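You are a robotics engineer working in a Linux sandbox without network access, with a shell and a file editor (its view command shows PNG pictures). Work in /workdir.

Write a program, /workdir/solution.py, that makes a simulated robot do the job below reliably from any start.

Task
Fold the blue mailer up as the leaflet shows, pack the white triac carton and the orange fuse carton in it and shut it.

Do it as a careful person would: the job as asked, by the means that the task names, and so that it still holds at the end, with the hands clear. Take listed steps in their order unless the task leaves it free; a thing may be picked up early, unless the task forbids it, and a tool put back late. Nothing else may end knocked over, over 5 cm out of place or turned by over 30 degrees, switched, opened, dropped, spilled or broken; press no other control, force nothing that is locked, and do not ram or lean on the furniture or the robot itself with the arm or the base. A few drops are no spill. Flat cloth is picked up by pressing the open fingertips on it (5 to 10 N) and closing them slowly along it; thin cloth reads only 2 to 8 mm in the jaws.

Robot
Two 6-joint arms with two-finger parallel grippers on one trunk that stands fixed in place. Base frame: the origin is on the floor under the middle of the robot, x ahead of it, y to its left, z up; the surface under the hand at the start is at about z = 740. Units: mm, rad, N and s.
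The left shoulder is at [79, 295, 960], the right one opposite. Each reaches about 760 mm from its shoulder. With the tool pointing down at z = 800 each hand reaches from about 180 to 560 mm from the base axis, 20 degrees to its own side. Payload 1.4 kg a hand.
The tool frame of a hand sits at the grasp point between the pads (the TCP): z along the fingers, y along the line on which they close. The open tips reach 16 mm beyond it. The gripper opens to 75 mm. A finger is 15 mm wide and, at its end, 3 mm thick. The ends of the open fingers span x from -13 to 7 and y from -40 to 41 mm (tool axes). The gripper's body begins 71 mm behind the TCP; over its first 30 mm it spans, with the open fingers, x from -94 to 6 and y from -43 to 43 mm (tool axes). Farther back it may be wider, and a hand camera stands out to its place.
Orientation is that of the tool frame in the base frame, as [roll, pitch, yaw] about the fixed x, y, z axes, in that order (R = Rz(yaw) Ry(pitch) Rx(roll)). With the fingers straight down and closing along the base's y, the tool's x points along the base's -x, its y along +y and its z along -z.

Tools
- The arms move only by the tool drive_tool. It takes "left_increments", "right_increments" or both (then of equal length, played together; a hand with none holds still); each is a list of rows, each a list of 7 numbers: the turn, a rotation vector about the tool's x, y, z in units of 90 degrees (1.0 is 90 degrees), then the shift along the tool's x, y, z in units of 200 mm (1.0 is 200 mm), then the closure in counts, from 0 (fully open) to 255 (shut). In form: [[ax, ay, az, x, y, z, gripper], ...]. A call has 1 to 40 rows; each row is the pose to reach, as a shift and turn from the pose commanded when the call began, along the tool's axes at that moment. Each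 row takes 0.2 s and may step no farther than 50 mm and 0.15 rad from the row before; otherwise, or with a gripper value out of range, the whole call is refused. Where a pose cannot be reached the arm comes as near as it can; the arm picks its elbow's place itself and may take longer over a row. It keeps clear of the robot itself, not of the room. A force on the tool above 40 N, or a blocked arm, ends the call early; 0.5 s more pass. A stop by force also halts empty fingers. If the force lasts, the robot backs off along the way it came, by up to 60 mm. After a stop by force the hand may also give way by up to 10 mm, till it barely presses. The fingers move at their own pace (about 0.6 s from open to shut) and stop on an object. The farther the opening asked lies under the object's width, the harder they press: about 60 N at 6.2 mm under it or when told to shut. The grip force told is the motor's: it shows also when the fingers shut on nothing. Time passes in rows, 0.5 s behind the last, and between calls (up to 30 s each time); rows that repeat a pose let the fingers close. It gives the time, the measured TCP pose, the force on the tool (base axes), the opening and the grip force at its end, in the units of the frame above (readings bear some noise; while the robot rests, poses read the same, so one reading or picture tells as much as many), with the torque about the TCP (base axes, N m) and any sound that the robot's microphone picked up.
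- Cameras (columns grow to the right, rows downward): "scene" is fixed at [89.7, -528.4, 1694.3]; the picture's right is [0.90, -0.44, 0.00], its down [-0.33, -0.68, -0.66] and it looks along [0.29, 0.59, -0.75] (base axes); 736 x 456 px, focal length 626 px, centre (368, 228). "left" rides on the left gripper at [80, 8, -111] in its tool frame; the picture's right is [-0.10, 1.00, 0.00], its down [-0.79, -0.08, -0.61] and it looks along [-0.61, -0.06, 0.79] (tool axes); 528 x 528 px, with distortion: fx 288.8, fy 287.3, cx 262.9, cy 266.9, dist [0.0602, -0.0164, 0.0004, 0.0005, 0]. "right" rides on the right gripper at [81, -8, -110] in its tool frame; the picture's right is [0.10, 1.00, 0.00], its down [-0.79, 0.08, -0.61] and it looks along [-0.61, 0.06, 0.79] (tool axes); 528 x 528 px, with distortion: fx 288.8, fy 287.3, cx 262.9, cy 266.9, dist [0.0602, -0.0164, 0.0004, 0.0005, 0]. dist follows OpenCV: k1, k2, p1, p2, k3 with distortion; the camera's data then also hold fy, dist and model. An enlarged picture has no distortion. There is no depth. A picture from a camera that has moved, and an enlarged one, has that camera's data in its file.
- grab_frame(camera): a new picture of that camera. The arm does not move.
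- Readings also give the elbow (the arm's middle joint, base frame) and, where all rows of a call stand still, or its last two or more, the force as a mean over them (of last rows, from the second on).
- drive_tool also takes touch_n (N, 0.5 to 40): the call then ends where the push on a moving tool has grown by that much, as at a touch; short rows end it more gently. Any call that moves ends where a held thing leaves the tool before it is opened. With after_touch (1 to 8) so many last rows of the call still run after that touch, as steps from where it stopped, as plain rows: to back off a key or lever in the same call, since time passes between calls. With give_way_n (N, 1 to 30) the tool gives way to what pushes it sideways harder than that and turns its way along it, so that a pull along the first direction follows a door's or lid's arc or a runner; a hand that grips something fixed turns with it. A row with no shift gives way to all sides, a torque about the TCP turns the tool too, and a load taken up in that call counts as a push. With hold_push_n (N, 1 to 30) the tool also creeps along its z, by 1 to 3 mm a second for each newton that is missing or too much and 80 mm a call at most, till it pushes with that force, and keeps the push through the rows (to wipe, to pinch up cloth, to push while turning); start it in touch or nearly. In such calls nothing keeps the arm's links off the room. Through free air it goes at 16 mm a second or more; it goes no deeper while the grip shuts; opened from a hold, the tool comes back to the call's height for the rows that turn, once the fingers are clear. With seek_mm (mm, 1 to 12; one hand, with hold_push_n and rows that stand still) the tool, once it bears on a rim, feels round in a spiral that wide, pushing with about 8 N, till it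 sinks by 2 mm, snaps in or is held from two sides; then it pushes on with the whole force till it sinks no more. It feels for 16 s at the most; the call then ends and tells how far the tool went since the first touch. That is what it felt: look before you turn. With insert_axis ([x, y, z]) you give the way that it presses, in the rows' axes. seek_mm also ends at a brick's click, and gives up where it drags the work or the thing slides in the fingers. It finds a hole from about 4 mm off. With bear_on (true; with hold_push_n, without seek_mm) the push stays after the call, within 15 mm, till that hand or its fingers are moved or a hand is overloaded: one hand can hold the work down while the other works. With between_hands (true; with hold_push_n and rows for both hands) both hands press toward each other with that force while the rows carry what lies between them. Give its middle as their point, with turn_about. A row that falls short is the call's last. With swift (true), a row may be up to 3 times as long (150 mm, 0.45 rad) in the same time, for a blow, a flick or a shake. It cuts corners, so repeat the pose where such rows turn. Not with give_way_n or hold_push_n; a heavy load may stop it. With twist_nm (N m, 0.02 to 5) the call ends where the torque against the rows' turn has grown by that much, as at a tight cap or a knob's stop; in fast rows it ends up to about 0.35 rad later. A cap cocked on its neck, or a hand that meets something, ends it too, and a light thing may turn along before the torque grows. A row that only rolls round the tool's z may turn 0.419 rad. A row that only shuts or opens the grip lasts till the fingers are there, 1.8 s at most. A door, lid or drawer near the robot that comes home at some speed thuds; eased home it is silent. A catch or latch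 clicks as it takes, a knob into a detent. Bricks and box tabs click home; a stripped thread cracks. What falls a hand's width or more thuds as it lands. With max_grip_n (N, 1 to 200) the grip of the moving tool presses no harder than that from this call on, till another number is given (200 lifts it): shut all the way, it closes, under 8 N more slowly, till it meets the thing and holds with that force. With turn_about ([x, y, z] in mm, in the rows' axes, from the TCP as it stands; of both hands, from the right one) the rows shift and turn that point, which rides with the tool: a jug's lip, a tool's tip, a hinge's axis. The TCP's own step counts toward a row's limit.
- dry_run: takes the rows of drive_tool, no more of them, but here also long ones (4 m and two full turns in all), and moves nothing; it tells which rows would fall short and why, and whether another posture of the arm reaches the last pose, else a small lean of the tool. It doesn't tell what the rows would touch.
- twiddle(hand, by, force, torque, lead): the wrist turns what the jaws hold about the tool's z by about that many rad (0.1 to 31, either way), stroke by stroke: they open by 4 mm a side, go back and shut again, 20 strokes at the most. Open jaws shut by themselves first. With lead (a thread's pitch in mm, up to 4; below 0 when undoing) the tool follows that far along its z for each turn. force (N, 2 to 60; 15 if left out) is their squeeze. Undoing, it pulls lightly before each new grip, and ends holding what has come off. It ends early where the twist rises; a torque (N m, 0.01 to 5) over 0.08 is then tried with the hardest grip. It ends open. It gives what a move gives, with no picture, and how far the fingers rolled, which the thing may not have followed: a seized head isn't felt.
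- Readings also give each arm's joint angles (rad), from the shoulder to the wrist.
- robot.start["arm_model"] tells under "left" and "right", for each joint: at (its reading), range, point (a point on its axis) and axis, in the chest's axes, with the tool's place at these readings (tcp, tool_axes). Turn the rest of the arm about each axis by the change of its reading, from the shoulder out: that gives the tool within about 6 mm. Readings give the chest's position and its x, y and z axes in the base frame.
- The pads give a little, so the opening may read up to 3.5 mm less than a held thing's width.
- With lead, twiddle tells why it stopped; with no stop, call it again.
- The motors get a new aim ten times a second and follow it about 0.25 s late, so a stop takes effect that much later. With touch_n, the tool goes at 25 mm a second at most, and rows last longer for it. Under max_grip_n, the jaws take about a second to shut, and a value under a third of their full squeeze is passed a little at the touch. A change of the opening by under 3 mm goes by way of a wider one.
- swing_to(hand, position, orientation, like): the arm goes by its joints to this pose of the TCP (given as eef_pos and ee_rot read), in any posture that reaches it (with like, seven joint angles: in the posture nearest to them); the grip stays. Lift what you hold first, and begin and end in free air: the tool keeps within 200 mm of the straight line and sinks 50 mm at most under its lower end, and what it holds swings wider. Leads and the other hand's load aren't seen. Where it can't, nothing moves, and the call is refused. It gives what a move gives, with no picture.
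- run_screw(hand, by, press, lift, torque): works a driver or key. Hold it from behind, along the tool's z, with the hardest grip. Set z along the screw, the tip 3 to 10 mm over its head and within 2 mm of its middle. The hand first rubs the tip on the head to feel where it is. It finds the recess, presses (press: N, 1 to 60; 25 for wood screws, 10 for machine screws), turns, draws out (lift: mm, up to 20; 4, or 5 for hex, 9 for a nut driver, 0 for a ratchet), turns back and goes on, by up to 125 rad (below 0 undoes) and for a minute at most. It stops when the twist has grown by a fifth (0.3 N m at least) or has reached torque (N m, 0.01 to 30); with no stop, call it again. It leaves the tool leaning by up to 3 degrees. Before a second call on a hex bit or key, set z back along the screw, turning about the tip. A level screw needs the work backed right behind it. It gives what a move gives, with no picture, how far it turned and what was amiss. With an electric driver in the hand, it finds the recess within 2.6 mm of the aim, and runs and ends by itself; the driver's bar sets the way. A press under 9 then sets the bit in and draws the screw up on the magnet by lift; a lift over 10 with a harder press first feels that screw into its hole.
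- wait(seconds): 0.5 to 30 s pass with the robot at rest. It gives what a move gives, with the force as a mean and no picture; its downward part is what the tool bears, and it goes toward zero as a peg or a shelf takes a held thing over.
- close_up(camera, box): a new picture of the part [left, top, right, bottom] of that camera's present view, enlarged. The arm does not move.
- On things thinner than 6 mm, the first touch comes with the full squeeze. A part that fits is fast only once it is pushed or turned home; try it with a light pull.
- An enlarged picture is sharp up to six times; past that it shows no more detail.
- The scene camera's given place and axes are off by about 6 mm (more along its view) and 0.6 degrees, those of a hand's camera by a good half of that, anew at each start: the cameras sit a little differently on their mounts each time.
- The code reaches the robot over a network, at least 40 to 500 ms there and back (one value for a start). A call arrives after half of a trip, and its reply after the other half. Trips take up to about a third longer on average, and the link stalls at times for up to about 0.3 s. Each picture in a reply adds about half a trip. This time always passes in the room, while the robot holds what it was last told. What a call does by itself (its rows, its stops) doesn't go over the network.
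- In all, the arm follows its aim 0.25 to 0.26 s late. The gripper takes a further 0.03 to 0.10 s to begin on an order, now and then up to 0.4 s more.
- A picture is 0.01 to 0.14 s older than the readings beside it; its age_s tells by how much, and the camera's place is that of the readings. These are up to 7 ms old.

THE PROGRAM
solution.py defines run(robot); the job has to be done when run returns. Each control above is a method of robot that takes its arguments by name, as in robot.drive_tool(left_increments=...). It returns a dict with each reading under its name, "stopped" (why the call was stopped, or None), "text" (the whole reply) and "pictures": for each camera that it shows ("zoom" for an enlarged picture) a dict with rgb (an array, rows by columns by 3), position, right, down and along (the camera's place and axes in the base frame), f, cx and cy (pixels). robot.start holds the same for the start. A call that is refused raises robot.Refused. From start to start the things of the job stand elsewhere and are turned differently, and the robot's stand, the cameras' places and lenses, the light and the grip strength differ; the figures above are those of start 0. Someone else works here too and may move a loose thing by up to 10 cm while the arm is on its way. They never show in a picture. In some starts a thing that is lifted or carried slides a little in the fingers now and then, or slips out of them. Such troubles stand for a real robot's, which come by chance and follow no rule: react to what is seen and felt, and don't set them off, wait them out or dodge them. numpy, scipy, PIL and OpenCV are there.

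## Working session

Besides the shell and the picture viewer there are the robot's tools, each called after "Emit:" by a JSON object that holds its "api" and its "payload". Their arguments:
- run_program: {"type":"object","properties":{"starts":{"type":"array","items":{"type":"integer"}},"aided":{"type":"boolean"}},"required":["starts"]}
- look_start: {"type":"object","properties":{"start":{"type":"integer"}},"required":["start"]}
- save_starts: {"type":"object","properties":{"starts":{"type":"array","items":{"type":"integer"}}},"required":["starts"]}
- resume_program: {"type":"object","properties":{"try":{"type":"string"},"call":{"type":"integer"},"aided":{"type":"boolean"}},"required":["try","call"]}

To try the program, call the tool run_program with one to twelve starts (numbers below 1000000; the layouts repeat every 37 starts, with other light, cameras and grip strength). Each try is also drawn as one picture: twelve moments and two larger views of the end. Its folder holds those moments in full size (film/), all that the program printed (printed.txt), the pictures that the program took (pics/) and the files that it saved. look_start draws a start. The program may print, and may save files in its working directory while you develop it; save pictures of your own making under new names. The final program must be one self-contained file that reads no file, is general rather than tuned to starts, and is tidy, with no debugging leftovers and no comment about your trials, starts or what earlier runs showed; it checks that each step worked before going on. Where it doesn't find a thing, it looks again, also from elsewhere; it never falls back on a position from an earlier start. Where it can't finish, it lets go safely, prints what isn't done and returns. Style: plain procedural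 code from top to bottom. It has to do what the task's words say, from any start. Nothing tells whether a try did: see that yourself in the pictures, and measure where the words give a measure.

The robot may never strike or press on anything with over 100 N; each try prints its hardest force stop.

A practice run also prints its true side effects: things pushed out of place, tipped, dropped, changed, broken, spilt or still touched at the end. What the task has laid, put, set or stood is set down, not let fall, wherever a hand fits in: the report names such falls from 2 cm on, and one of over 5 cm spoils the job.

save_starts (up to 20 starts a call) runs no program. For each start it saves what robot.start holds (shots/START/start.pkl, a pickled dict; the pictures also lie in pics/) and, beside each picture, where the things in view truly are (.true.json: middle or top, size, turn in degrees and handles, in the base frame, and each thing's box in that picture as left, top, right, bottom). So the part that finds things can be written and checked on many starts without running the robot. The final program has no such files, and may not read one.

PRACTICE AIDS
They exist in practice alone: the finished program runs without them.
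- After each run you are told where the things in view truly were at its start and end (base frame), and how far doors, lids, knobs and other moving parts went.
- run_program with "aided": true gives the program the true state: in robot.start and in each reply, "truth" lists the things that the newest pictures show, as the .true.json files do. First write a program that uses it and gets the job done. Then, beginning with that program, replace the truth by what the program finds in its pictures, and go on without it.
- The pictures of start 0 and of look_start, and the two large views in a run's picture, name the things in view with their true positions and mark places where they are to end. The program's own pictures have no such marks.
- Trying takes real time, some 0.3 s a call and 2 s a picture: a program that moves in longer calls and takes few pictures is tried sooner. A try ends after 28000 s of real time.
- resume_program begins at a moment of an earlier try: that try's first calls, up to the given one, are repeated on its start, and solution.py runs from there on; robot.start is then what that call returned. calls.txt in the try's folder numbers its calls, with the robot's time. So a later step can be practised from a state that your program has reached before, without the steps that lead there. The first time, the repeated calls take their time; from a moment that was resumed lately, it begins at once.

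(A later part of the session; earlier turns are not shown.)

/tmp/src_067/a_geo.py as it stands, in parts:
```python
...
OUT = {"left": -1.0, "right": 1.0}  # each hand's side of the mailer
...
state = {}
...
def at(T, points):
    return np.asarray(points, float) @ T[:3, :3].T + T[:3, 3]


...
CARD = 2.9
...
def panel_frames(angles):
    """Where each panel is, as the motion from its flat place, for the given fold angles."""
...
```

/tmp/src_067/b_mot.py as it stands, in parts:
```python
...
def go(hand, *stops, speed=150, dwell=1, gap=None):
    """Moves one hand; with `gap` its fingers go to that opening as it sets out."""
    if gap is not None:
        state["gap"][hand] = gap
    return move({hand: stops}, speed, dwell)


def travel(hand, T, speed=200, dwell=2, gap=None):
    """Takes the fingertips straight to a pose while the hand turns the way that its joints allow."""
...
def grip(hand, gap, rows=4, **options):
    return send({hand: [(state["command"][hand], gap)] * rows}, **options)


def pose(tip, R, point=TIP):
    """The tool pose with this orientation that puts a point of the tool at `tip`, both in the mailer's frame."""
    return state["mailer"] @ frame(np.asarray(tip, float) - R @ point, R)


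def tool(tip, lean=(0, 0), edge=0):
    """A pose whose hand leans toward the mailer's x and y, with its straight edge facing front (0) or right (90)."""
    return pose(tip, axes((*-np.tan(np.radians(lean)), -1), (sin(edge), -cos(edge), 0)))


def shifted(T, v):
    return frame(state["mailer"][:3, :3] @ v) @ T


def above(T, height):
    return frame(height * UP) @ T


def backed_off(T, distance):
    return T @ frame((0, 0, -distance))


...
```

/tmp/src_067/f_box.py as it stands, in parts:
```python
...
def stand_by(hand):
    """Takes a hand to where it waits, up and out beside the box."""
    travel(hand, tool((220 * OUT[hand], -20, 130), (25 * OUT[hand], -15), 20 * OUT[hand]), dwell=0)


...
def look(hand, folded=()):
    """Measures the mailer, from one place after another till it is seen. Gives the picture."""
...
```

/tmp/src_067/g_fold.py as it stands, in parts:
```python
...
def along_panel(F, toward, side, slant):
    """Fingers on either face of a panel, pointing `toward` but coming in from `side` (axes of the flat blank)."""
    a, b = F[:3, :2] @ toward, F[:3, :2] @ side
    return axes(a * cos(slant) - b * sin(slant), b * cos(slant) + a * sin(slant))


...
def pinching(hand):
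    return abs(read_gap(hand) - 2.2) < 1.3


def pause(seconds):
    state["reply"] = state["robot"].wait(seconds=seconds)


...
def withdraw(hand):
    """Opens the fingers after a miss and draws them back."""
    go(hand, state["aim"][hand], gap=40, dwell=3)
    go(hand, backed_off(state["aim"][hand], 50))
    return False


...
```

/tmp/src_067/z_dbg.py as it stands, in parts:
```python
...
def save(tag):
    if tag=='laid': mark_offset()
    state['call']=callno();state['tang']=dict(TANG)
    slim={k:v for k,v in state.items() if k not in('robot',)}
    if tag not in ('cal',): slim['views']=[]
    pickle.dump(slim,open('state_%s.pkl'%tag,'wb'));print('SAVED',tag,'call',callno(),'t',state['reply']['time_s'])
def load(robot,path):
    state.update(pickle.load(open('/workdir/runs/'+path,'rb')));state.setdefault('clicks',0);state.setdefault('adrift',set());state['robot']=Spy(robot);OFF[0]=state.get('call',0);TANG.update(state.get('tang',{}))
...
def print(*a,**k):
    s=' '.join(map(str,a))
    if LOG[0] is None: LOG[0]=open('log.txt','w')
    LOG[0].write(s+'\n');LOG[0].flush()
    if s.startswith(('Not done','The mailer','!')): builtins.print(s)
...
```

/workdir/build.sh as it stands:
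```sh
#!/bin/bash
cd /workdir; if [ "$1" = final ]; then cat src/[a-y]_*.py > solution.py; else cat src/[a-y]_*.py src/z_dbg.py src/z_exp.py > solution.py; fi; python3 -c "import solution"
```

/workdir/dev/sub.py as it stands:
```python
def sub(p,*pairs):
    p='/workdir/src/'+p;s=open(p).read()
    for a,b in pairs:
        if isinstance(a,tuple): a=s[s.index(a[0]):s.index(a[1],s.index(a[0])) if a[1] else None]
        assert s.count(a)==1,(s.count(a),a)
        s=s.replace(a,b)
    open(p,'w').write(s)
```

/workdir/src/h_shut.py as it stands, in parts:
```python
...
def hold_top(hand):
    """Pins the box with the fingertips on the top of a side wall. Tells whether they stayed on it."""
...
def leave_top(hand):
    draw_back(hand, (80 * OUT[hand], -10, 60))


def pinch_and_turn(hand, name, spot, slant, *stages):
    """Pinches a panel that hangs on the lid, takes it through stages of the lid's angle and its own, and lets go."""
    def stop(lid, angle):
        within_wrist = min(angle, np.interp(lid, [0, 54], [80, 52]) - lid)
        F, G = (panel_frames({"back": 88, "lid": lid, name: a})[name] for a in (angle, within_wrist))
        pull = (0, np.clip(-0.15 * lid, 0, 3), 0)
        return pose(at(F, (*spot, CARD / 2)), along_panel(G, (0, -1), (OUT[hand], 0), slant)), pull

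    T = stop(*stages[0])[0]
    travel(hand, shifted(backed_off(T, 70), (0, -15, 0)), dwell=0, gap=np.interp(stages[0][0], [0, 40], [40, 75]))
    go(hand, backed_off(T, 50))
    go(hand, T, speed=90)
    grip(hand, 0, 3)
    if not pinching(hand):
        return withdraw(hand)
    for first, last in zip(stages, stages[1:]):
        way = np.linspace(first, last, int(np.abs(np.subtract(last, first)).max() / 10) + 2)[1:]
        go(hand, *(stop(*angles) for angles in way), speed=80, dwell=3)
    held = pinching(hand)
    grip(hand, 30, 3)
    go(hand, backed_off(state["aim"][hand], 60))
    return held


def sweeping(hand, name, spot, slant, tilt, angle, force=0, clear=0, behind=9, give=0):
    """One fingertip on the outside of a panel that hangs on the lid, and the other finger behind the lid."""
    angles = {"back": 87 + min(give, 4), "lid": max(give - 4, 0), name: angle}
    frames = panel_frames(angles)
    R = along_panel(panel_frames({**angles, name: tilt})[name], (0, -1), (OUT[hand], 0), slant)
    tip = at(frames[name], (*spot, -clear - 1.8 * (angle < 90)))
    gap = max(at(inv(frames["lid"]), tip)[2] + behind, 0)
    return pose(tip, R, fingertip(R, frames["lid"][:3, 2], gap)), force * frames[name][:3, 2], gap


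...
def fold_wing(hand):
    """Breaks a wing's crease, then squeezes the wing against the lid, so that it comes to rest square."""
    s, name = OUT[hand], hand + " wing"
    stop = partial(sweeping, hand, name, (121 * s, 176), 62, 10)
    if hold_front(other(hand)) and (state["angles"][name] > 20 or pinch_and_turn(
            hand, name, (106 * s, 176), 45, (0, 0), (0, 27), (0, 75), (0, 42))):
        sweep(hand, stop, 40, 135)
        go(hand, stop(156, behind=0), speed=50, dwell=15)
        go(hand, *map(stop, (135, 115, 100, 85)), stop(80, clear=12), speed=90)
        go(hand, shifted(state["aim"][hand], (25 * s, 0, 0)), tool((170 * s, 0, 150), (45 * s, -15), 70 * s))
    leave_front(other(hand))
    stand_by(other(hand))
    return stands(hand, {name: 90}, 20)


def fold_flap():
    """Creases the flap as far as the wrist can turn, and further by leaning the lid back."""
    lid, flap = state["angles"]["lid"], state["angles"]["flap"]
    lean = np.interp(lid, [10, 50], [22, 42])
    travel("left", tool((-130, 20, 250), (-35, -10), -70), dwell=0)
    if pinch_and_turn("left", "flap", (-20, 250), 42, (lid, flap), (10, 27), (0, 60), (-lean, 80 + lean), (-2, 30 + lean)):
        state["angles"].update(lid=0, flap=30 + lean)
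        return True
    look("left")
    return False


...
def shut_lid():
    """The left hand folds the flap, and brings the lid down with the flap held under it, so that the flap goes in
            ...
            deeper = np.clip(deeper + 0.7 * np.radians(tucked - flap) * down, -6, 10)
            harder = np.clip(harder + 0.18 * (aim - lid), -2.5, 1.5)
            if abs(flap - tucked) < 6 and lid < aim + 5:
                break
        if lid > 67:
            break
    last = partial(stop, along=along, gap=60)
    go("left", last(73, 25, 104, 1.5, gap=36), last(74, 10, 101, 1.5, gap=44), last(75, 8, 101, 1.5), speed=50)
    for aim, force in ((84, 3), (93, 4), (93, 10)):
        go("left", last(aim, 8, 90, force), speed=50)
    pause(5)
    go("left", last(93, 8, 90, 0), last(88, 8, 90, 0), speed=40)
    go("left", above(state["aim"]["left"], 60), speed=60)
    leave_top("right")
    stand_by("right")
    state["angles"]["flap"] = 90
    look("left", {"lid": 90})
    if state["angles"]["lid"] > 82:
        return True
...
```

```bash
cd /workdir; cat > src/z_exp.py <<'E'
def run(robot):
    load(robot,'065_start8/state_wingleft.pkl');state['reply']=robot.start
    hold_top('right');fold_flap()
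    T=tool((12,100,215),(-35,0),-70);go('left',T,gap=0)
    for a in (0,40,75,88):
        F=panel_frames({'back':90,'lid':a})['lid'];go('left',(tool(at(F,(12,205,-1)),(-35,5),-70),2.5*F[:3,2]),speed=60) if a else go('left',tool((12,80,150),(-35,5),-70))
    pause(5);go('left',above(state['aim']['left'],90))
    leave_top('right');stand_by('right');state['angles']['flap']=90
    pic=look('left',{'lid':90});state["angles"].update(lid=np.clip(state["angles"]["lid"] - 5, 48, 60), flap=45);save('failed')
    print('!',shut_lid())
E
./build.sh
```

```text
(no output)
```

Emit:
{"api": "resume_program", "payload": {"try": "065_start8", "call": 406, "aided": true}}

```text
start 8: the program ran to its end; ended at 1100 s after 79 calls; force stops 0; side effects: none; picture: runs/070_start8/film.png
truly, at the start (base frame, mm): blue mailer middle [296.0, 40.0, 741.0], turned -97.0 degrees; white triac carton middle [394.0, -252.0, 749.0], turned -95.0 degrees; blue mailer inside top [300.0, 40.0, 743.0], turned -97.0 degrees; orange fuse carton middle [291.0, -244.0, 749.0], turned 77.0 degrees; blue mailer right inner wall middle [273.0, -150.0, 741.0], turned to 0.0 degrees (shut 90.0, open 0.0); blue mailer right wall top middle [277.0, -117.0, 741.0], turned to 0.0 degrees (shut 90.0, open 0.0); blue mailer right outer wall middle [281.0, -83.0, 741.0], turned to -0.0 degrees (shut 90.0, open 0.0); blue mailer right back ear middle [367.0, -84.0, 741.0], turned to 0.0 degrees (shut 90.0, open 0.0); scorched processor middle [285.0, -325.0, 757.0], turned -90.0 degrees; blue mailer right front ear middle [197.0, -63.0, 741.0], turned to -0.0 degrees (shut 90.0, open 0.0); chip stand middle [285.0, -325.0, 747.0], turned -90.0 degrees; blue mailer left inner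 wall middle [320.0, 230.0, 741.0], turned to 0.0 degrees (shut 90.0, open 0.0); blue mailer right lid wing middle [455.0, -85.0, 741.0], turned to 0.0 degrees (shut 90.0, open 0.0); red thumb nut middle [453.0, -370.0, 790.0], turned -90.0 degrees; blue mailer left wall top middle [316.0, 197.0, 741.0], turned to 0.0 degrees (shut 90.0, open 0.0); blue mailer back wall middle [383.0, 29.0, 741.0], turned to -0.0 degrees (shut 90.0, open 0.0)
truly, at the end (base frame, mm): blue mailer left wall top middle [373.0, 214.0, 803.0], turned to 81.2 degrees (shut 90.0, open 0.0); blue mailer right wall top middle [370.0, 34.0, 803.0], turned to 82.0 degrees (shut 90.0, open 0.0); blue mailer left outer wall middle [373.0, 217.0, 772.0], turned to 89.6 degrees (shut 90.0, open 0.0); blue mailer left front ear middle [340.0, 215.0, 772.0], turned to 89.5 degrees (shut 90.0, open 0.0); blue mailer right outer wall middle [370.0, 30.0, 772.0], turned to 89.5 degrees (shut 90.0, open 0.0); blue mailer left inner wall middle [373.0, 210.0, 774.0], turned to 98.0 degrees (shut 90.0, open 0.0); blue mailer right front ear middle [337.0, 34.0, 772.0], turned to 89.5 degrees (shut 90.0, open 0.0); blue mailer right inner wall middle [370.0, 38.0, 773.0], turned to 97.3 degrees (shut 90.0, open 0.0); blue mailer left lid wing middle [381.0, 203.0, 778.0], turned to 97.5 degrees (shut 90.0, open 0.0); blue mailer right lid wing middle [378.0, 43.0, 778.0], turned to 92.5 degrees (shut 90.0, open 0.0); blue mailer lid middle [379.0, 124.0, 800.0], turned to 98.2 degrees (shut 90.0, open 0.0); blue mailer tuck flap middle [321.0, 125.0, 771.0], turned to 80.5 degrees (shut 90.0, open 0.0); blue mailer front wall middle [313.0, 125.0, 772.0], turned to 87.2 degrees (shut 90.0, open 0.0);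 scorched processor middle [285.0, -325.0, 757.0], turned -90.0 degrees; blue mailer back wall middle [431.0, 123.0, 772.0], turned to 84.1 degrees (shut 90.0, open 0.0); chip stand middle [285.0, -325.0, 747.0], turned -90.0 degrees
truly, parts that move: blue mailer right inner wall turns from 90 (shut) to 0 (open) degrees: 0 at the start, 0 to 97.5 on the way, 97.3 at the end; blue mailer right wall top turns from 90 (shut) to 0 (open) degrees: 0 at the start, 0 to 82 on the way, 82 at the end; blue mailer right outer wall turns from 90 (shut) to 0 (open) degrees: -0 at the start, -0 to 90.4 on the way, 89.5 at the end; blue mailer right back ear turns from 90 (shut) to 0 (open) degrees: 0 at the start, 0 to 89.6 on the way, 89.5 at the end; blue mailer right front ear turns from 90 (shut) to 0 (open) degrees: -0 at the start, -0 to 90.1 on the way, 89.5 at the end; blue mailer left inner wall turns from 90 (shut) to 0 (open) degrees: 0 at the start, 0 to 98.3 on the way, 98 at the end; blue mailer right lid wing turns from 90 (shut) to 0 (open) degrees: 0 at the start, 0 to 92.7 on the way, 92.5 at the end; blue mailer left wall top turns from 90 (shut) to 0 (open) degrees: 0 at the start, 0 to 81.2 on the way, 81.2 at the end
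! True
```

```bash
cd /workdir; cut -c1-150 runs/070_start8/log.txt | sed -n '20,200p'
```

```text
run:2053 #426 l [ 11 -22  71] off [-1  8  3] F [ 1 -1 -4] g0.0/43 lid=85 flap=43
run:2054 #428 l [  9 -30 155] off [-3  0 -4] F [0 0 2] g0.0/43 lid=52 flap=41
draw_back:1353 #429 r [170 -10 123] off [ 1  0 -1] F [0 0 0] g0.0/42 
stand_by:1272 #430 r [220 -19 130] off [0 1 0] F [0 0 0] g0.0/42 
view_box:1279 #431 l [-101  -70  183] off [1 0 0] F [0 0 1] g74.9/0 
  MEASURE #432 l True moved [-0.6  0.8  0.2] {'lid': 55} err [2.  0.5 0.3]
stand_by:1272 #433 l [-219  -21  126] off [ 1 -1 -4] F [-1 -1  3] g74.9/0 LbackE=90
SAVED failed call 433 t 995.1
hold_top:1764 #434 r [138 -11 113] off [ 0 -1 -1] F [0 0 0] g0.0/42 
hold_top:1765 #435 r [88 -2 74] off [ 0 -2  0] F [1 0 1] g0.0/42 
press_down:1346 #436 r [88 -2 69] off [ 0 -2 -1] F [1 0 1] g0.0/42 
press_down:1347 #437 r [91 -5 61] off [ 3 -5 -3] F [  0   0 -15] g0.0/42 
fold_flap:1845 #438 l [-131   19  248] off [-1 -1 -2] F [0 0 0] g74.9/0 
pinch_and_turn:1789 #439 l [ -68 -100  171] off [-1  1  3] F [ 3  6 -4] g74.9/0 
pinch_and_turn:1790 #440 l [-53 -76 153] off [ 1 -2 -6] F [-3 -3  3] g74.9/0 
pinch_and_turn:1791 #441 l [-24 -50 124] off [ -4  -6 -12] F [-6 -8  9] g74.9/0 lid=56 flap=72
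pinch_and_turn:1792 #442 l [-21 -47 128] off [-1 -3 -8] F [ -8 -11  11] g0.0/42 back=87 lid=52 flap=66
withdraw:1358 #443 l [-19 -44 134] off [ 1  1 -3] F [ -9 -12  10] g40.0/0 lid=60 flap=54
withdraw:1359 #444 l [-51 -71 162] off [2 1 1] F [-4 -7  5] g40.0/0 lid=52 flap=49
view_box:1279 #445 l [-102  -69  181] off [ 0  0 -2] F [0 0 0] g74.9/0 
  MEASURE #446 l True moved [ 1.1 -0.  -0.2] {} err [2.1 1.6 0.1]
stand_by:1272 #447 l [-221  -19  129] off [-1  1 -1] F [0 0 0] g74.9/0 
fold_flap:1845 #448 l [-131   21  248] off [-1  1 -2] F [0 0 0] g74.9/0 
pinch_and_turn:1789 #449 l [-68 -98 173] off [-1  0  2] F [ 3  4 -2] g74.9/0 
pinch_and_turn:1790 #450 l [-55 -74 157] off [-1 -3 -6] F [1 1 0] g74.9/0 
pinch_and_turn:1791 #451 l [-22 -44 136] off [-2 -2 -5] F [-1 -1  2] g74.9/0 
pinch_and_turn:1792 #452 l [-18 -31 157] off [ 2 10 17] F [ 2  1 -3] g2.2/56 blue[371, 123, 741, -91, 0] back=83 flap=10 orange[376, 86, 752, -2, 0] w
pinch_and_turn:1797 #453 l [-17  36 195] off [3 5 5] F [-1 -1  1] g2.2/56 lid=16 flap=28
pinch_and_turn:1797 #454 l [-17  44 188] off [3 0 3] F [0 1 0] g2.2/56 lid=7 flap=58
pinch_and_turn:1797 #455 l [-15 113 154] off [5 1 5] F [-2  1  1] g2.2/56 lid=-34 flap=116
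pinch_and_turn:1797 #456 l [-17  47 184] off [3 1 2] F [-2 -1  1] g1.9/56 lid=4 flap=70
pinch_and_turn:1799 #457 l [-17  47 184] off [3 1 3] F [-1  0  0] g30.1/0 flap=61
pinch_and_turn:1800 #458 l [-60   9 201] off [0 3 2] F [-3 -7  2] g30.1/0 
sweep:1820 #459 l [ 11  60 203] off [-1  1  0] F [ 1  0 -1] g38.1/0 
sweep:1821 #460 l [  9  28 175] off [-3 -4 -3] F [ 1  1 -3] g48.0/0 lid=18 flap=80
sweep:1822 #461 l [  9  30 166] off [-3 -5 -4] F [ 1  1 -3] g48.0/0 flap=90
sweep:1823 #462 l [ 10  50 157] off [-2 -3 -1] F [ 1  2 -3] g45.4/1 lid=7 flap=111
shut_lid:1890 #463 l [ 11  38 155] off [-3  0 -1] F [ 1  1 -5] g34.9/1 lid=17 flap=110
      est [  4.   1.  89. 119.  37.   0.] [92.6 -1.7 60.8]
shut_lid:1890 #464 l [ 10  12 145] off [ -4 -10  -7] F [ 1  1 -4] g34.9/2 lid=34 flap=99
      est [ 14.  19.  84. 116.  34.  -0.] [92.6 -1.7 60.8]
shut_lid:1890 #465 l [  9  12 145] off [ -5 -11  -6] F [ 1  2 -4] g34.9/1 
      est [ 14.  19.  84. 116.  34.   0.] [92.6 -1.7 60.8]
shut_lid:1890 #466 l [  9  14 145] off [-5 -8 -6] F [ 1  3 -4] g34.9/0 flap=102
      est [ 14.  18.  84. 119.  36.   1.] [92.6 -1.7 60.8]
shut_lid:1890 #467 l [ 10   9 142] off [-4  1 -2] F [ 1  2 -4] g34.9/1 lid=36 flap=105
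      est [ 24.  21.  86. 121.  38.   1.] [92.5 -1.6 60.8]
shut_lid:1890 #468 l [ 10  -4 134] off [-4  2 -1] F [ 1  2 -3] g34.9/0 lid=44 flap=102
      est [ 34.  30.  86. 121.  38.  -1.] [92.5 -1.6 60.8]
shut_lid:1890 #469 l [ 10 -15 124] off [-4  3  0] F [ 2  2 -3] g34.9/1 lid=52 flap=99
      est [ 44.  40.  87. 120.  37.  -2.] [92.5 -1.6 60.8]
shut_lid:1890 #470 l [  9 -27 107] off [-5  1 -3] F [ 0  0 -1] g35.2/2 lid=63 flap=95
      est [ 54.  53.  86. 117.  36.  -3.] [92.5 -1.6 60.8]
shut_lid:1890 #471 l [  9 -31  97] off [-5  1 -3] F [ 1  2 -2] g36.2/0 lid=69 flap=92
      est [ 61.  59.  85. 116.  36.  -2.] [92.5 -1.6 60.8]
shut_lid:1890 #472 l [  9 -33  87] off [-5  0 -4] F [-1 -2  1] g36.2/1 lid=75
      est [ 66.  65.  83. 117.  36.  -1.] [92.5 -1.6 60.8]
shut_lid:1890 #473 l [  9 -34  80] off [-5  0 -3] F [-2 -2  3] g36.2/1 lid=79
      est [ 71.  70.  82. 117.  36.  -1.] [92.5 -1.6 60.8]
shut_lid:1900 #474 l [ 14 -46  90] off [0 6 2] F [ 0 -2  0] g60.5/1 
shut_lid:1902 #475 l [ 13 -51  75] off [-1  4  0] F [ 0 -1 -2] g60.5/0 lid=88 flap=89
shut_lid:1902 #476 l [ 10 -58  58] off [-4 -1 -4] F [ 0  0 -2] g60.5/1 lid=98 flap=80
shut_lid:1902 #477 l [  8 -59  57] off [-6 -2 -5] F [-1 -1 -6] g60.5/1 
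shut_lid:1904 #479 l [ 12 -56  68] off [-2  1 -2] F [0 0 1] g60.5/0 
shut_lid:1905 #480 l [ 12 -55 130] off [-2  2  1] F [ 1  0 -2] g60.5/0 
draw_back:1353 #481 r [168 -10 124] off [0 1 0] F [0 0 0] g0.0/42 
stand_by:1272 #482 r [220 -20 131] off [0 0 1] F [-1  1 -1] g0.0/42 
view_box:1279 #483 l [-103  -70  182] off [-1 -1 -1] F [0 0 0] g74.9/0 
  MEASURE #484 l True moved [ 8.8 -1.8 -2.3] {'lid': 88} err [ 1.9  2.4 -0.2]
stand_by:1272 #485 l [-222  -20  129] off [-2  0 -1] F [ 1  1 -1] g74.9/0 
! True
```

```bash
cd /workdir; python3 - <<'E'
exec(open('dev/sub.py').read())
sub('h_shut.py',(('def pinch_and_turn(','def sweeping('),'''def pinch_and_turn(hand, name, spot, slant, found, pinched, *stages):
    """Takes a panel that hangs on the lid between the fingers, pinches it, turns it through the stages and lets go.
    Each place on that way is a pair of the lid's angle and the panel's. Tells whether the pinch held."""
    def stop(lid, angle):
        within_wrist = min(angle, np.interp(lid, [0, 54], [80, 50]) - lid)
        F, G = (panel_frames({"back": 88, "lid": lid, name: a})[name] for a in (angle, within_wrist))
        pull = (0, np.clip(-0.15 * lid, 0, 3), 0)
        return pose(at(F, (*spot, CARD / 2)), along_panel(G, (0, -1), (OUT[hand], 0), slant)), pull

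    def way(first, last):
        return [stop(*pair) for pair in np.linspace(first, last, int(np.abs(np.subtract(last, first)).max() / 10) + 2)]

    T = stop(*found)[0]
    travel(hand, shifted(backed_off(T, 70), (0, -15, 0)), dwell=0, gap=np.interp(found[0], [0, 40], [40, 75]))
    go(hand, backed_off(T, 50))
    go(hand, *way(found, pinched), speed=90)
    grip(hand, 0, 3)
    if not pinching(hand):
        return withdraw(hand)
    for first, last in zip((pinched, *stages), stages):
        go(hand, *way(first, last)[1:], speed=80, dwell=3)
    held = pinching(hand)
    grip(hand, 30, 3)
    go(hand, backed_off(state["aim"][hand], 60))
    return held


'''),
('45, (0, 0), (0, 27), (0, 75), (0, 42))','45, (0, 0), (0, 0), (0, 27), (0, 75), (0, 42))'),
('42, (lid, flap), (10, 27), (0, 60), (-lean, 80 + lean), (-2, 30 + lean)):','42, (lid, flap), (min(lid, 22), min(flap, 35)), (10, 27), (0, 60),\n                      (-lean, 80 + lean), (-2, 30 + lean)):'),
('48, 60), flap=45)','48, 60), flap=65)'),
('[10, 50], [22, 42])','[10, 50], [22, 36])'),
('''    for aim, force in ((84, 3), (93, 4), (93, 10)):
        go("left", last(aim, 8, 90, force), speed=50)
''','''    for aim, force, inward in ((84, 3, 0), (93, 4, 0), (93, 10, -3)):
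        go("left", last(aim, 8, 90, force, inward), speed=50)
'''))
E
sed -i 's/48, 60), flap=45)/48, 60), flap=65)/' src/z_exp.py; ./build.sh
```

```text
(no output)
```

Emit:
{"api": "resume_program", "payload": {"try": "065_start8", "call": 406, "aided": true}}

```text
start 8: the program ran to its end; ended at 1077 s after 67 calls; force stops 0; side effects: none; picture: runs/071_start8/film.png
truly, at the start (base frame, mm): blue mailer middle [296.0, 40.0, 741.0], turned -97.0 degrees; white triac carton middle [394.0, -252.0, 749.0], turned -95.0 degrees; blue mailer inside top [300.0, 40.0, 743.0], turned -97.0 degrees; orange fuse carton middle [291.0, -244.0, 749.0], turned 77.0 degrees; blue mailer right inner wall middle [273.0, -150.0, 741.0], turned to 0.0 degrees (shut 90.0, open 0.0); blue mailer right wall top middle [277.0, -117.0, 741.0], turned to 0.0 degrees (shut 90.0, open 0.0); blue mailer right outer wall middle [281.0, -83.0, 741.0], turned to -0.0 degrees (shut 90.0, open 0.0); blue mailer right back ear middle [367.0, -84.0, 741.0], turned to 0.0 degrees (shut 90.0, open 0.0); scorched processor middle [285.0, -325.0, 757.0], turned -90.0 degrees; blue mailer right front ear middle [197.0, -63.0, 741.0], turned to -0.0 degrees (shut 90.0, open 0.0); chip stand middle [285.0, -325.0, 747.0], turned -90.0 degrees; blue mailer left inner wall middle [320.0, 230.0, 741.0], turned to 0.0 degrees (shut 90.0, open 0.0); blue mailer right lid wing middle [455.0, -85.0, 741.0], turned to 0.0 degrees (shut 90.0, open 0.0); red thumb nut middle [453.0, -370.0, 790.0], turned -90.0 degrees; blue mailer left wall top middle [316.0, 197.0, 741.0], turned to 0.0 degrees (shut 90.0, open 0.0); blue mailer back wall middle [383.0, 29.0, 741.0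], turned to -0.0 degrees (shut 90.0, open 0.0)
truly, at the end (base frame, mm): blue mailer left wall top middle [361.0, 216.0, 803.0], turned to 81.2 degrees (shut 90.0, open 0.0); blue mailer right wall top middle [365.0, 36.0, 803.0], turned to 82.1 degrees (shut 90.0, open 0.0); blue mailer left outer wall middle [361.0, 220.0, 772.0], turned to 89.6 degrees (shut 90.0, open 0.0); blue mailer left front ear middle [329.0, 216.0, 772.0], turned to 89.5 degrees (shut 90.0, open 0.0); blue mailer left inner wall middle [362.0, 213.0, 774.0], turned to 98.0 degrees (shut 90.0, open 0.0); blue mailer right outer wall middle [365.0, 33.0, 772.0], turned to 89.6 degrees (shut 90.0, open 0.0); blue mailer left lid wing middle [369.0, 205.0, 778.0], turned to 97.5 degrees (shut 90.0, open 0.0); blue mailer right front ear middle [332.0, 36.0, 772.0], turned to 89.5 degrees (shut 90.0, open 0.0); blue mailer right inner wall middle [364.0, 40.0, 773.0], turned to 97.2 degrees (shut 90.0, open 0.0); blue mailer right lid wing middle [372.0, 45.0, 778.0], turned to 92.6 degrees (shut 90.0, open 0.0); blue mailer lid middle [370.0, 126.0, 800.0], turned to 97.8 degrees (shut 90.0, open 0.0); blue mailer tuck flap middle [313.0, 125.0, 771.0], turned to 80.9 degrees (shut 90.0, open 0.0); blue mailer front wall middle [305.0, 125.0, 772.0], turned to 87.3 degrees (shut 90.0, open 0.0); scorched processor middle [285.0, -325.0, 757.0], turned -90.0 degrees; blue mailer back wall middle [422.0, 127.0, 772.0], turned to 84.5 degrees (shut 90.0, open 0.0); chip stand middle [285.0, -325.0, 747.0], turned -90.0 degrees
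truly, parts that move: blue mailer right inner wall turns from 90 (shut) to 0 (open) degrees: 0 at the start, 0 to 97.5 on the way, 97.2 at the end; blue mailer right wall top turns from 90 (shut) to 0 (open) degrees: 0 at the start, 0 to 82.1 on the way, 82.1 at the end; blue mailer right outer wall turns from 90 (shut) to 0 (open) degrees: -0 at the start, -0 to 90.4 on the way, 89.6 at the end; blue mailer right back ear turns from 90 (shut) to 0 (open) degrees: 0 at the start, 0 to 89.6 on the way, 89.5 at the end; blue mailer right front ear turns from 90 (shut) to 0 (open) degrees: -0 at the start, -0 to 90 on the way, 89.5 at the end; blue mailer left inner wall turns from 90 (shut) to 0 (open) degrees: 0 at the start, 0 to 98.3 on the way, 98 at the end; blue mailer right lid wing turns from 90 (shut) to 0 (open) degrees: 0 at the start, 0 to 92.7 on the way, 92.6 at the end; blue mailer left wall top turns from 90 (shut) to 0 (open) degrees: 0 at the start, 0 to 81.2 on the way, 81.2 at the end
! True
```

```bash
cd /workdir; cut -c1-150 runs/071_start8/log.txt | sed -n '/SAVED failed/,$p'
```

```text
SAVED failed call 433 t 994.8
hold_top:1764 #434 r [139 -11 113] off [ 1 -1 -1] F [0 0 1] g0.0/43 
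hold_top:1765 #435 r [88 -2 74] off [ 0 -2  0] F [1 0 1] g0.0/42 
press_down:1346 #436 r [87 -2 70] off [ 0 -2  0] F [1 0 1] g0.0/42 
press_down:1347 #437 r [91 -4 61] off [ 3 -4 -3] F [  0   0 -15] g0.0/42 
fold_flap:1848 #438 l [-130   20  248] off [ 0  0 -2] F [0 0 1] g74.9/0 
pinch_and_turn:1793 #439 l [-68 -97 166] off [-1 -1  1] F [ 2  3 -2] g74.9/0 
pinch_and_turn:1794 #440 l [-54 -71 151] off [ 0 -1 -4] F [-2 -3  3] g74.9/0 
pinch_and_turn:1795 #441 l [-20   1 175] off [ 0 -2 -4] F [-1 -2  1] g74.9/0 lid=31
pinch_and_turn:1796 #442 l [-20   1 174] off [ 0 -3 -5] F [-1 -1  1] g1.9/56 lid=20 flap=33
pinch_and_turn:1800 #443 l [-20  30 185] off [ 0 -1 -5] F [-2 -3  3] g1.9/56 lid=7 flap=27
pinch_and_turn:1800 #444 l [-20  43 181] off [ 0 -1 -3] F [-2 -3  3] g1.9/56 lid=-3 flap=59
pinch_and_turn:1800 #445 l [-21 106 159] off [-1  2  3] F [0 2 0] g2.2/56 back=84 lid=-26 flap=109
pinch_and_turn:1800 #446 l [-21  47 181] off [-1 -1 -3] F [0 0 1] g1.9/56 lid=7 flap=60
pinch_and_turn:1802 #447 l [-21  47 181] off [-1 -1 -3] F [0 0 1] g30.1/0 flap=57
pinch_and_turn:1803 #448 l [-60   9 207] off [0 0 2] F [ 2  3 -2] g30.1/0 
sweep:1823 #449 l [ 10  59 204] off [-2 -1 -1] F [0 0 0] g34.9/0 
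sweep:1824 #450 l [ 10  25 177] off [-2 -7 -4] F [ 0  0 -2] g47.0/0 lid=20 flap=73
sweep:1825 #451 l [  9  26 166] off [-3 -9 -4] F [ 0  1 -1] g47.0/1 flap=89
sweep:1826 #452 l [  9  46 159] off [-3 -7  0] F [ 1  2 -3] g45.4/1 lid=10 flap=111
shut_lid:1894 #453 l [ 11  31 154] off [-3 -7 -2] F [ 1  1 -4] g35.2/1 lid=16
      est [  4.   6.  88. 116.  36.   0.] [89.6 -5.1 61.3]
shut_lid:1894 #454 l [ 11  15 147] off [-3 -7 -4] F [ 1  1 -3] g35.2/1 lid=27
      est [ 14.  16.  86. 117.  36.   1.] [89.6 -5.2 61.3]
shut_lid:1894 #455 l [ 11  -1 137] off [-3 -9 -6] F [ 0  1 -3] g35.2/2 lid=38 flap=108
      est [ 24.  28.  84. 117.  35.   1.] [89.6 -5.2 61.3]
shut_lid:1894 #456 l [ 10  -9 129] off [-4 -5 -4] F [ 1  2 -3] g35.2/2 lid=45
      est [ 34.  35.  85. 118.  36.   2.] [89.6 -5.2 61.3]
shut_lid:1894 #457 l [ 11 -13 123] off [-3  3  2] F [ 2  4 -5] g35.2/1 lid=48 flap=114
      est [ 44.  39.  85. 122.  38.   2.] [89.6 -5.2 61.4]
shut_lid:1894 #458 l [ 13 -22 108] off [-2  3 -1] F [-1 -1  1] g35.2/1 lid=59
      est [ 54.  50.  83. 122.  38.  -0.] [89.6 -5.1 61.4]
shut_lid:1894 #459 l [ 11 -31  96] off [-3  0 -3] F [-2 -2  2] g35.8/2 lid=68 flap=106
      est [ 61.  60.  85. 116.  36.  -2.] [89.5 -5.2 61.4]
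shut_lid:1894 #460 l [ 11 -35  87] off [-3 -2 -4] F [ 1  2 -1] g35.8/1 lid=74 flap=103
      est [ 66.  66.  85. 114.  35.  -1.] [89.5 -5.2 61.4]
shut_lid:1894 #461 l [ 10 -37  77] off [-4 -4 -6] F [0 2 0] g36.5/1 lid=80 flap=101
      est [ 71.  73.  83. 113.  34.   0.] [89.5 -5.2 61.4]
shut_lid:1904 #462 l [ 14 -48  89] off [0 6 1] F [-1 -2  1] g59.5/1 lid=77 flap=93
shut_lid:1906 #463 l [ 14 -52  74] off [ 0  4 -1] F [-1 -2  1] g59.8/0 lid=88 flap=89
shut_lid:1906 #464 l [ 11 -58  58] off [-3 -1 -4] F [-2 -2  2] g59.5/1 lid=98 flap=81
shut_lid:1906 #465 l [ 10 -62  56] off [-4 -4 -6] F [-2 -5 -3] g59.8/2 
shut_lid:1908 #467 l [ 12 -58  67] off [-2 -1 -2] F [ 0 -1  2] g59.5/0 
shut_lid:1909 #468 l [ 12 -57 129] off [-2  1 -1] F [0 0 0] g59.5/0 
draw_back:1353 #469 r [168 -12 124] off [ 0 -2  0] F [1 0 0] g0.0/42 
stand_by:1272 #470 r [221 -22 131] off [ 1 -2  1] F [-1  1 -1] g0.0/42 
view_box:1279 #471 l [-103  -71  183] off [-1 -1  0] F [0 0 1] g74.6/0 
  MEASURE #472 l True moved [ 0.6  0.8 -0.1] {'lid': 88} err [ 1.4  1.7 -0.2]
stand_by:1272 #473 l [-219  -21  128] off [ 1 -1 -2] F [-1 -1  2] g74.6/0 
! True
```

```bash
cd /workdir; python3 - <<'E'
exec(open('dev/sub.py').read())
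sub('h_shut.py',('''    for aim, force, inward in ((84, 3, 0), (93, 4, 0), (93, 10, -3)):
        go("left", last(aim, 8, 90, force, inward), speed=50)
''','''    for aim, force in ((84, 3), (93, 4), (93, 10)):
        go("left", last(aim, 8, 90, force), speed=50)
'''))
E
cat > dev/stats.py <<'E'
import sys,re
for d in sys.argv[1:]:
    L=open(d+'/log.txt').read();src=open(d+'/solution.py').read().split('\n')
    parts=re.split(r'SAVED (\w+) call \d+.*',L);out=[]
    def n(text,fn,pat):
        return sum(1 for m in re.finditer(r'^%s:(\d+) #'%fn,text,re.M) if pat in src[int(m[1])-1])
    for text,name in zip(parts[::2],parts[1::2]+['end']):
        c={'sc':n(text,'scoop','stop(-14, 8'),'sq':n(text,'lock_side','max_grip_n=30'),'pr':n(text,'lock_side','*stops'),'ear':n(text,'fold_ear','go(hand, T)'),'drag':n(text,'drag_blank','12, 10)'),'take':n(text,'take','above(T, 30)'),'pull':n(text,'pull_closer','above(U, 30)'),'pin':n(text,'pinch_and_turn','backed_off(T, 50)')+n(text,'pinch_and_turn','stop(0), 50'),'sw':n(text,'sweep','NO_FORCE'),'fb':n(text,'fold_back','(45, 0, 12)'),'top':n(text,'hold_top','dwell=2'),'F40':text.count('passed its limit')}
        out.append(name[:5]+'('+','.join('%s%d'%kv for kv in c.items() if kv[1])+')')
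    print(d[5:],' '.join(out))
E
python3 dev/stats.py runs/065_start* runs/067_start*
```

```text
065_start11 laid(drag2) front(sc1) walls(fb1) earsr(ear2) side(sc1,sq2,pr6) earsl(ear2) box(sc1,sq2,pr6) packe(take3) wingr(pin1,sw1) wingl(pin1,sw2) end(pin1,sw1)
065_start12 laid(drag2,take2) front(sc1) walls(fb1) earsr(ear2) side(sc1,sq2,pr6) earsl(ear2) box(sc1,sq2,pr5) packe(take3) wingr(pin1,sw1) wingl(pin1,sw1) end(pin1,sw1)
065_start13 laid(drag4,take1) front(sc1,F401) walls(fb1) earsr(ear2) side(sc1,sq1,pr3) earsl(ear2) box(sc1,sq3,pr9) packe(take2) wingr(pin1,sw1) wingl(pin1,sw1) end(pin1,sw1)
065_start14 laid(drag3,take2) front(sc1) walls(fb1) earsr(ear2) side(sc1,sq1,pr2) earsl(ear2) box(sc1,sq3,pr9) packe(take2) wingr(pin1,sw1) wingl(pin1,sw1) end(pin1,sw1)
065_start15 laid(drag1,take1) front(sc1) walls(fb1) earsr(ear2) side(sc1,sq1,pr2) earsl(ear2) box(sc1,sq2,pr5) packe(take2) wingr(pin1,sw1) wingl(pin1,sw1) end(pin1,sw1)
065_start16 end(drag6,take2)
065_start17 laid(drag2,take1,pull1) front(sc1) walls(fb1) earsr(ear2) side(sc1,sq1,pr2) earsl(ear2) box(sc1,sq1,pr3) packe(take2) wingr(pin1,sw1) wingl(pin1,sw1) end(pin1,sw1)
065_start18 laid(drag1,take2) front(sc1,F401) walls(fb1) earsr(ear2) side(sc1,sq1,pr2) earsl(ear2) box(sc1,sq1,pr1) packe(take2) wingr(pin1,sw1) wingl(pin1,sw2) end(pin1,sw1)
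065_start4 laid(drag1,take1) front(sc1) walls(fb1) earsr(ear2) side(sc1,sq1,pr1) earsl(ear2) box(sc1,sq1,pr1) packe(take2) wingr(pin1,sw1) wingl(pin1,sw2) end(pin1,sw1)
065_start5 laid(drag1,take2) front(sc1) walls(fb1) earsr(ear2) side(sc1,sq1,pr2) earsl(ear2) box(sc1,sq1,pr3) packe(take2) wingr(pin1,sw1) wingl(pin1,sw1) end(pin1,sw1)
065_start7 laid(drag2,take2) front(sc1) walls(fb1) earsr(ear2) side(sc1,sq1,pr1) earsl(ear2) box(sc1,sq1,pr3) packe(take2) wingr(pin1,sw1) wingl(pin1,sw1) end(pin1,sw1)
065_start8 laid(drag2) front(sc1) walls(fb1) earsr(ear2) side(sc1,sq1,pr1) earsl(ear2) box(sc1,sq1,pr3) packe(take2) wingr(pin1,sw1) wingl(pin1,sw2) end(pin1,sw1)
067_start11 laid(drag2) front(sc1,F401) walls(fb1) earsr(ear2) side(sc1,sq1,pr2) earsl(ear2) box(sc1,sq3,pr8) packe(take3) wingr(pin1,sw1) wingl(pin1,sw3) end(pin1,sw1,top1)
067_start16 laid(drag2,take2) front(sc1,F401) walls(fb1,F401) earsr(ear2) side(sc1,sq1,pr2) earsl(ear2) box(sc1,sq1,pr3) packe(take2) wingr(pin1,sw1) wingl(pin1,sw1) end(pin1,sw1,top1)
067_start19 laid(drag1,take1) front(sc1) walls(fb1) earsr(ear2) side(sc1,sq1,pr1) earsl(ear2) box(sc1,sq2,pr3) packe(take2) wingr(pin1,sw1) wingl(pin1,sw1) end(pin1,sw1,top1)
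067_start37 laid(drag2,take8) front(sc2) walls(fb1) earsr(ear2) side(sc1,sq2,pr4) earsl(ear2) box(sc1,sq2,pr6) packe(take2) wingr(pin1,sw1) wingl(pin1,sw1) end(pin1,sw1,top1)
067_start38 laid(drag2) front(sc1) walls(fb1) earsr(ear2) side(sc1,sq1,pr2) earsl(ear2) box(sc1,sq1,pr3) packe(take2) wingr(pin1,sw1) wingl(pin1,sw1) end(pin1,sw1,top1)
067_start39 laid(drag2) front(sc1) walls(fb1) earsr(ear2) side(sc1,sq1,pr3) earsl(ear2) box(sc1,sq1,pr1) packe(take2) wingr(pin1,sw1) wingl(pin1,sw2) end(pin1,sw1,top1)
067_start40 laid(drag2,take1) front(sc1) walls(fb1) earsr(ear2) side(sc1,sq1,pr3,F401) earsl(ear2) box(sc1,sq1,pr1) packe(take2) wingr(pin1,sw1) wingl(pin1,sw1) end(pin1,sw1,top1)
067_start43 laid(drag1,take4) front(sc1) walls(fb1) earsr(ear2) side(sc1,sq1,pr3) earsl(ear2) box(sc1,sq1,pr2) packe(take2) wingr(pin1,sw1) wingl(pin1,sw1) end(pin1,sw1,top1)
067_start44 laid(drag3,take2) front(sc1) walls(fb1) earsr(ear2) side(sc1,sq1,pr3) earsl(ear2) box(sc1,sq1,pr1) packe(take2) wingr(pin1,sw2) wingl(pin1,sw1) end(pin1,sw1,top1)
067_start46 laid(drag2,pull1) front(sc1,F401) walls(fb1) earsr(ear2) side(sc1,sq1,pr2) earsl(ear2) box(sc1,sq1,pr3) packe(take2) wingr(pin1,sw1) wingl(pin1,sw2) end(pin1,sw1,top1)
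067_start47 laid(drag1) front(sc1) walls(fb1) earsr(ear2) side(sc1,sq1,pr2) earsl(ear2) box(sc1,sq1,pr2) packe(take2) wingr(pin1,sw1) wingl(pin1,sw1) end(pin1,sw1,top1)
067_start48 laid(drag2,take1) front(sc1) walls(fb1) earsr(ear2) side(sc1,sq3,pr9) earsl(ear2) box(sc1,sq3,pr9) packe(take2) wingr(pin1,sw1) wingl(pin1,sw2) end(pin1,sw1,top1)
```

```bash
cd /workdir; for d in runs/067_start*; do echo -n "${d:5} "; sed -n '/SAVED packed/,/SAVED wingleft/p' $d/log.txt | grep -oE "MEASURE.*wing': -?[0-9]+|[LR]wing=-?[0-9]+" | sed -E "s/MEASURE.*': (.*)/M\1 |/; s/[LR]wing=//" | tr '\n' ' '; echo; done; sed -n '/SAVED wingright/,/SAVED wingleft/p' runs/067_start11/log.txt | cut -c1-150 | grep -vE "hold_front|leave_front|stand_by|view_box|draw_back"
```

```text
067_start11 27 75 42 37 65 101 141 172 95 M77 | 27 75 43 37 59 96 140 162 91 M112 | 104 145 164 94 M114 | 103 144 164 95 M100 | 
067_start16 27 75 42 37 64 99 140 163 92 M94 | 26 74 42 37 63 99 139 162 92 M81 | 
067_start19 26 75 42 38 63 98 141 163 93 M105 | 27 74 43 37 62 96 138 160 91 M78 | 
067_start37 27 75 42 37 67 99 138 163 92 M86 | 27 74 42 37 66 97 120 148 83 M110 | 
067_start38 27 75 42 37 62 99 141 163 92 M88 | 27 74 42 37 62 95 136 159 90 M107 | 
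067_start39 27 75 43 37 63 96 142 163 92 M87 | 26 75 42 37 63 97 137 162 91 M110 | 104 143 164 96 M106 | 
067_start40 1 27 75 43 37 65 97 140 164 92 M86 | 26 74 42 37 62 98 140 161 91 M99 | 
067_start43 27 75 42 37 62 98 139 161 91 M84 | 27 74 42 37 64 99 140 162 92 M100 | 
067_start44 26 75 42 37 63 97 142 163 92 M112 | 103 142 168 98 M96 | 26 74 41 36 61 94 139 161 90 M97 | 
067_start46 27 75 43 37 62 96 141 162 92 M90 | 27 75 43 37 63 96 137 160 89 M110 | 107 145 165 95 M108 | 
067_start47 27 75 43 37 65 97 139 162 91 M90 | 27 75 42 37 63 98 138 161 91 M109 | 
067_start48 27 75 43 37 64 98 141 164 93 M85 | 26 74 42 37 60 95 134 156 88 M112 | 103 141 162 95 M107 | 
SAVED wingright call 402 t 773.2
pinch_and_turn:1786 #408 l [-156   46  170] off [-1 -2  0] F [0 0 0] g40.1/0 
pinch_and_turn:1787 #409 l [-143   62  156] off [-1  0  0] F [0 0 0] g40.1/0 
pinch_and_turn:1788 #410 l [-106   59  119] off [ 0 -1 -2] F [0 0 1] g40.1/0 
pinch_and_turn:1789 #411 l [-106   61  117] off [ 0  0 -4] F [ 0 -1  1] g2.1/56 
pinch_and_turn:1792 #412 l [-104   49  118] off [ 0 -1 -3] F [0 0 1] g2.1/56 Lwing=27
pinch_and_turn:1793 #413 l [-88  35 119] off [ 0 -2 -3] F [-1 -1  1] g2.1/56 Lwing=75
pinch_and_turn:1794 #414 l [-100   43  118] off [-1 -1 -3] F [ 0 -1  1] g2.1/56 blue[393, 108, 743, -88, 1] Lwing=43
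pinch_and_turn:1795 #415 l [-101   43  119] off [-1 -1 -3] F [ 0 -1  1] g30.0/0 Lwing=37
pinch_and_turn:1796 #416 l [-132   17  164] off [-1 -1 -1] F [0 0 1] g30.0/0 
sweep:1816 #417 l [-124   63  119] off [ 0  0 -2] F [-1 -1  1] g19.9/0 
sweep:1817 #418 l [-109   49  119] off [ 2 -3 -2] F [ 1 -1  1] g41.0/0 Lwing=59 orange[397, 71, 753, 1, 2] white[394, 141, 753, -178, 2]
sweep:1818 #419 l [-86  46 121] off [ 1 -2 -1] F [1 0 1] g50.4/0 Lwing=96 lid=1
sweep:1819 #420 l [-58  55 121] off [0 2 0] F [1 1 0] g38.8/0 Lwing=140 lid=-3
fold_wing:1828 #421 l [-54  57 120] off [-6  2 -1] F [ 2 -1 -1] g18.6/1 Lwing=162 lid=0
fold_wing:1829 #422 l [-107   48  120] off [ 0 -2 -2] F [-1  0  1] g47.1/0 Lwing=91
fold_wing:1830 #423 l [-170    0  149] off [ 0  0 -1] F [0 0 0] g47.1/0 
  MEASURE #429 l True moved [ 0.4 -1.7 -0.9] {'Lwing': 112} err [0.9 0.7 0.7]
sweep:1816 #436 l [-124   60  119] off [-1 -3 -2] F [1 1 0] g19.6/0 
sweep:1817 #437 l [-104   43  120] off [ 6 -9 -1] F [0 0 0] g41.2/0 
sweep:1818 #438 l [-82  44 123] off [ 6 -4  1] F [0 0 0] g50.4/0 Lwing=104
sweep:1819 #439 l [-56  56 124] off [2 3 2] F [0 0 0] g39.0/0 Lwing=145 lid=-2
fold_wing:1828 #440 l [-52  56 121] off [-4  1  0] F [ 2  0 -1] g19.2/1 Lwing=164 lid=0
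fold_wing:1829 #441 l [-107   49  121] off [ 1 -1 -1] F [-1  0  1] g46.9/0 Lwing=94
fold_wing:1830 #442 l [-169    0  150] off [1 0 0] F [-1  0  1] g46.9/0 
  MEASURE #448 l True moved [-1.3 -0.7 -1. ] {'Lwing': 114} err [ 1.6  0.4 -0.2]
sweep:1816 #455 l [-125   61  118] off [-1 -2 -3] F [ 0 -1  0] g19.9/0 
sweep:1817 #456 l [-105   44  121] off [ 6 -8  0] F [0 0 0] g40.9/0 
sweep:1818 #457 l [-83  45 124] off [ 5 -3  3] F [ 1  0 -1] g49.8/0 Lwing=103
sweep:1819 #458 l [-57  56 124] off [2 3 3] F [1 1 0] g39.0/1 Lwing=144 lid=-2
fold_wing:1828 #459 l [-52  57 121] off [-4  2 -1] F [ 2  0 -1] g19.2/1 Lwing=164 lid=0
fold_wing:1829 #460 l [-108   48  121] off [-1 -1 -1] F [0 0 0] g46.4/0 Lwing=95
fold_wing:1830 #461 l [-168   -2  150] off [ 2 -2  0] F [0 0 0] g46.4/0 
  MEASURE #467 l True moved [-0.6  0.2 -0.8] {'Lwing': 100} err [ 1.4 -0.1 -0.1]
SAVED wingleft call 468 t 894.6
```

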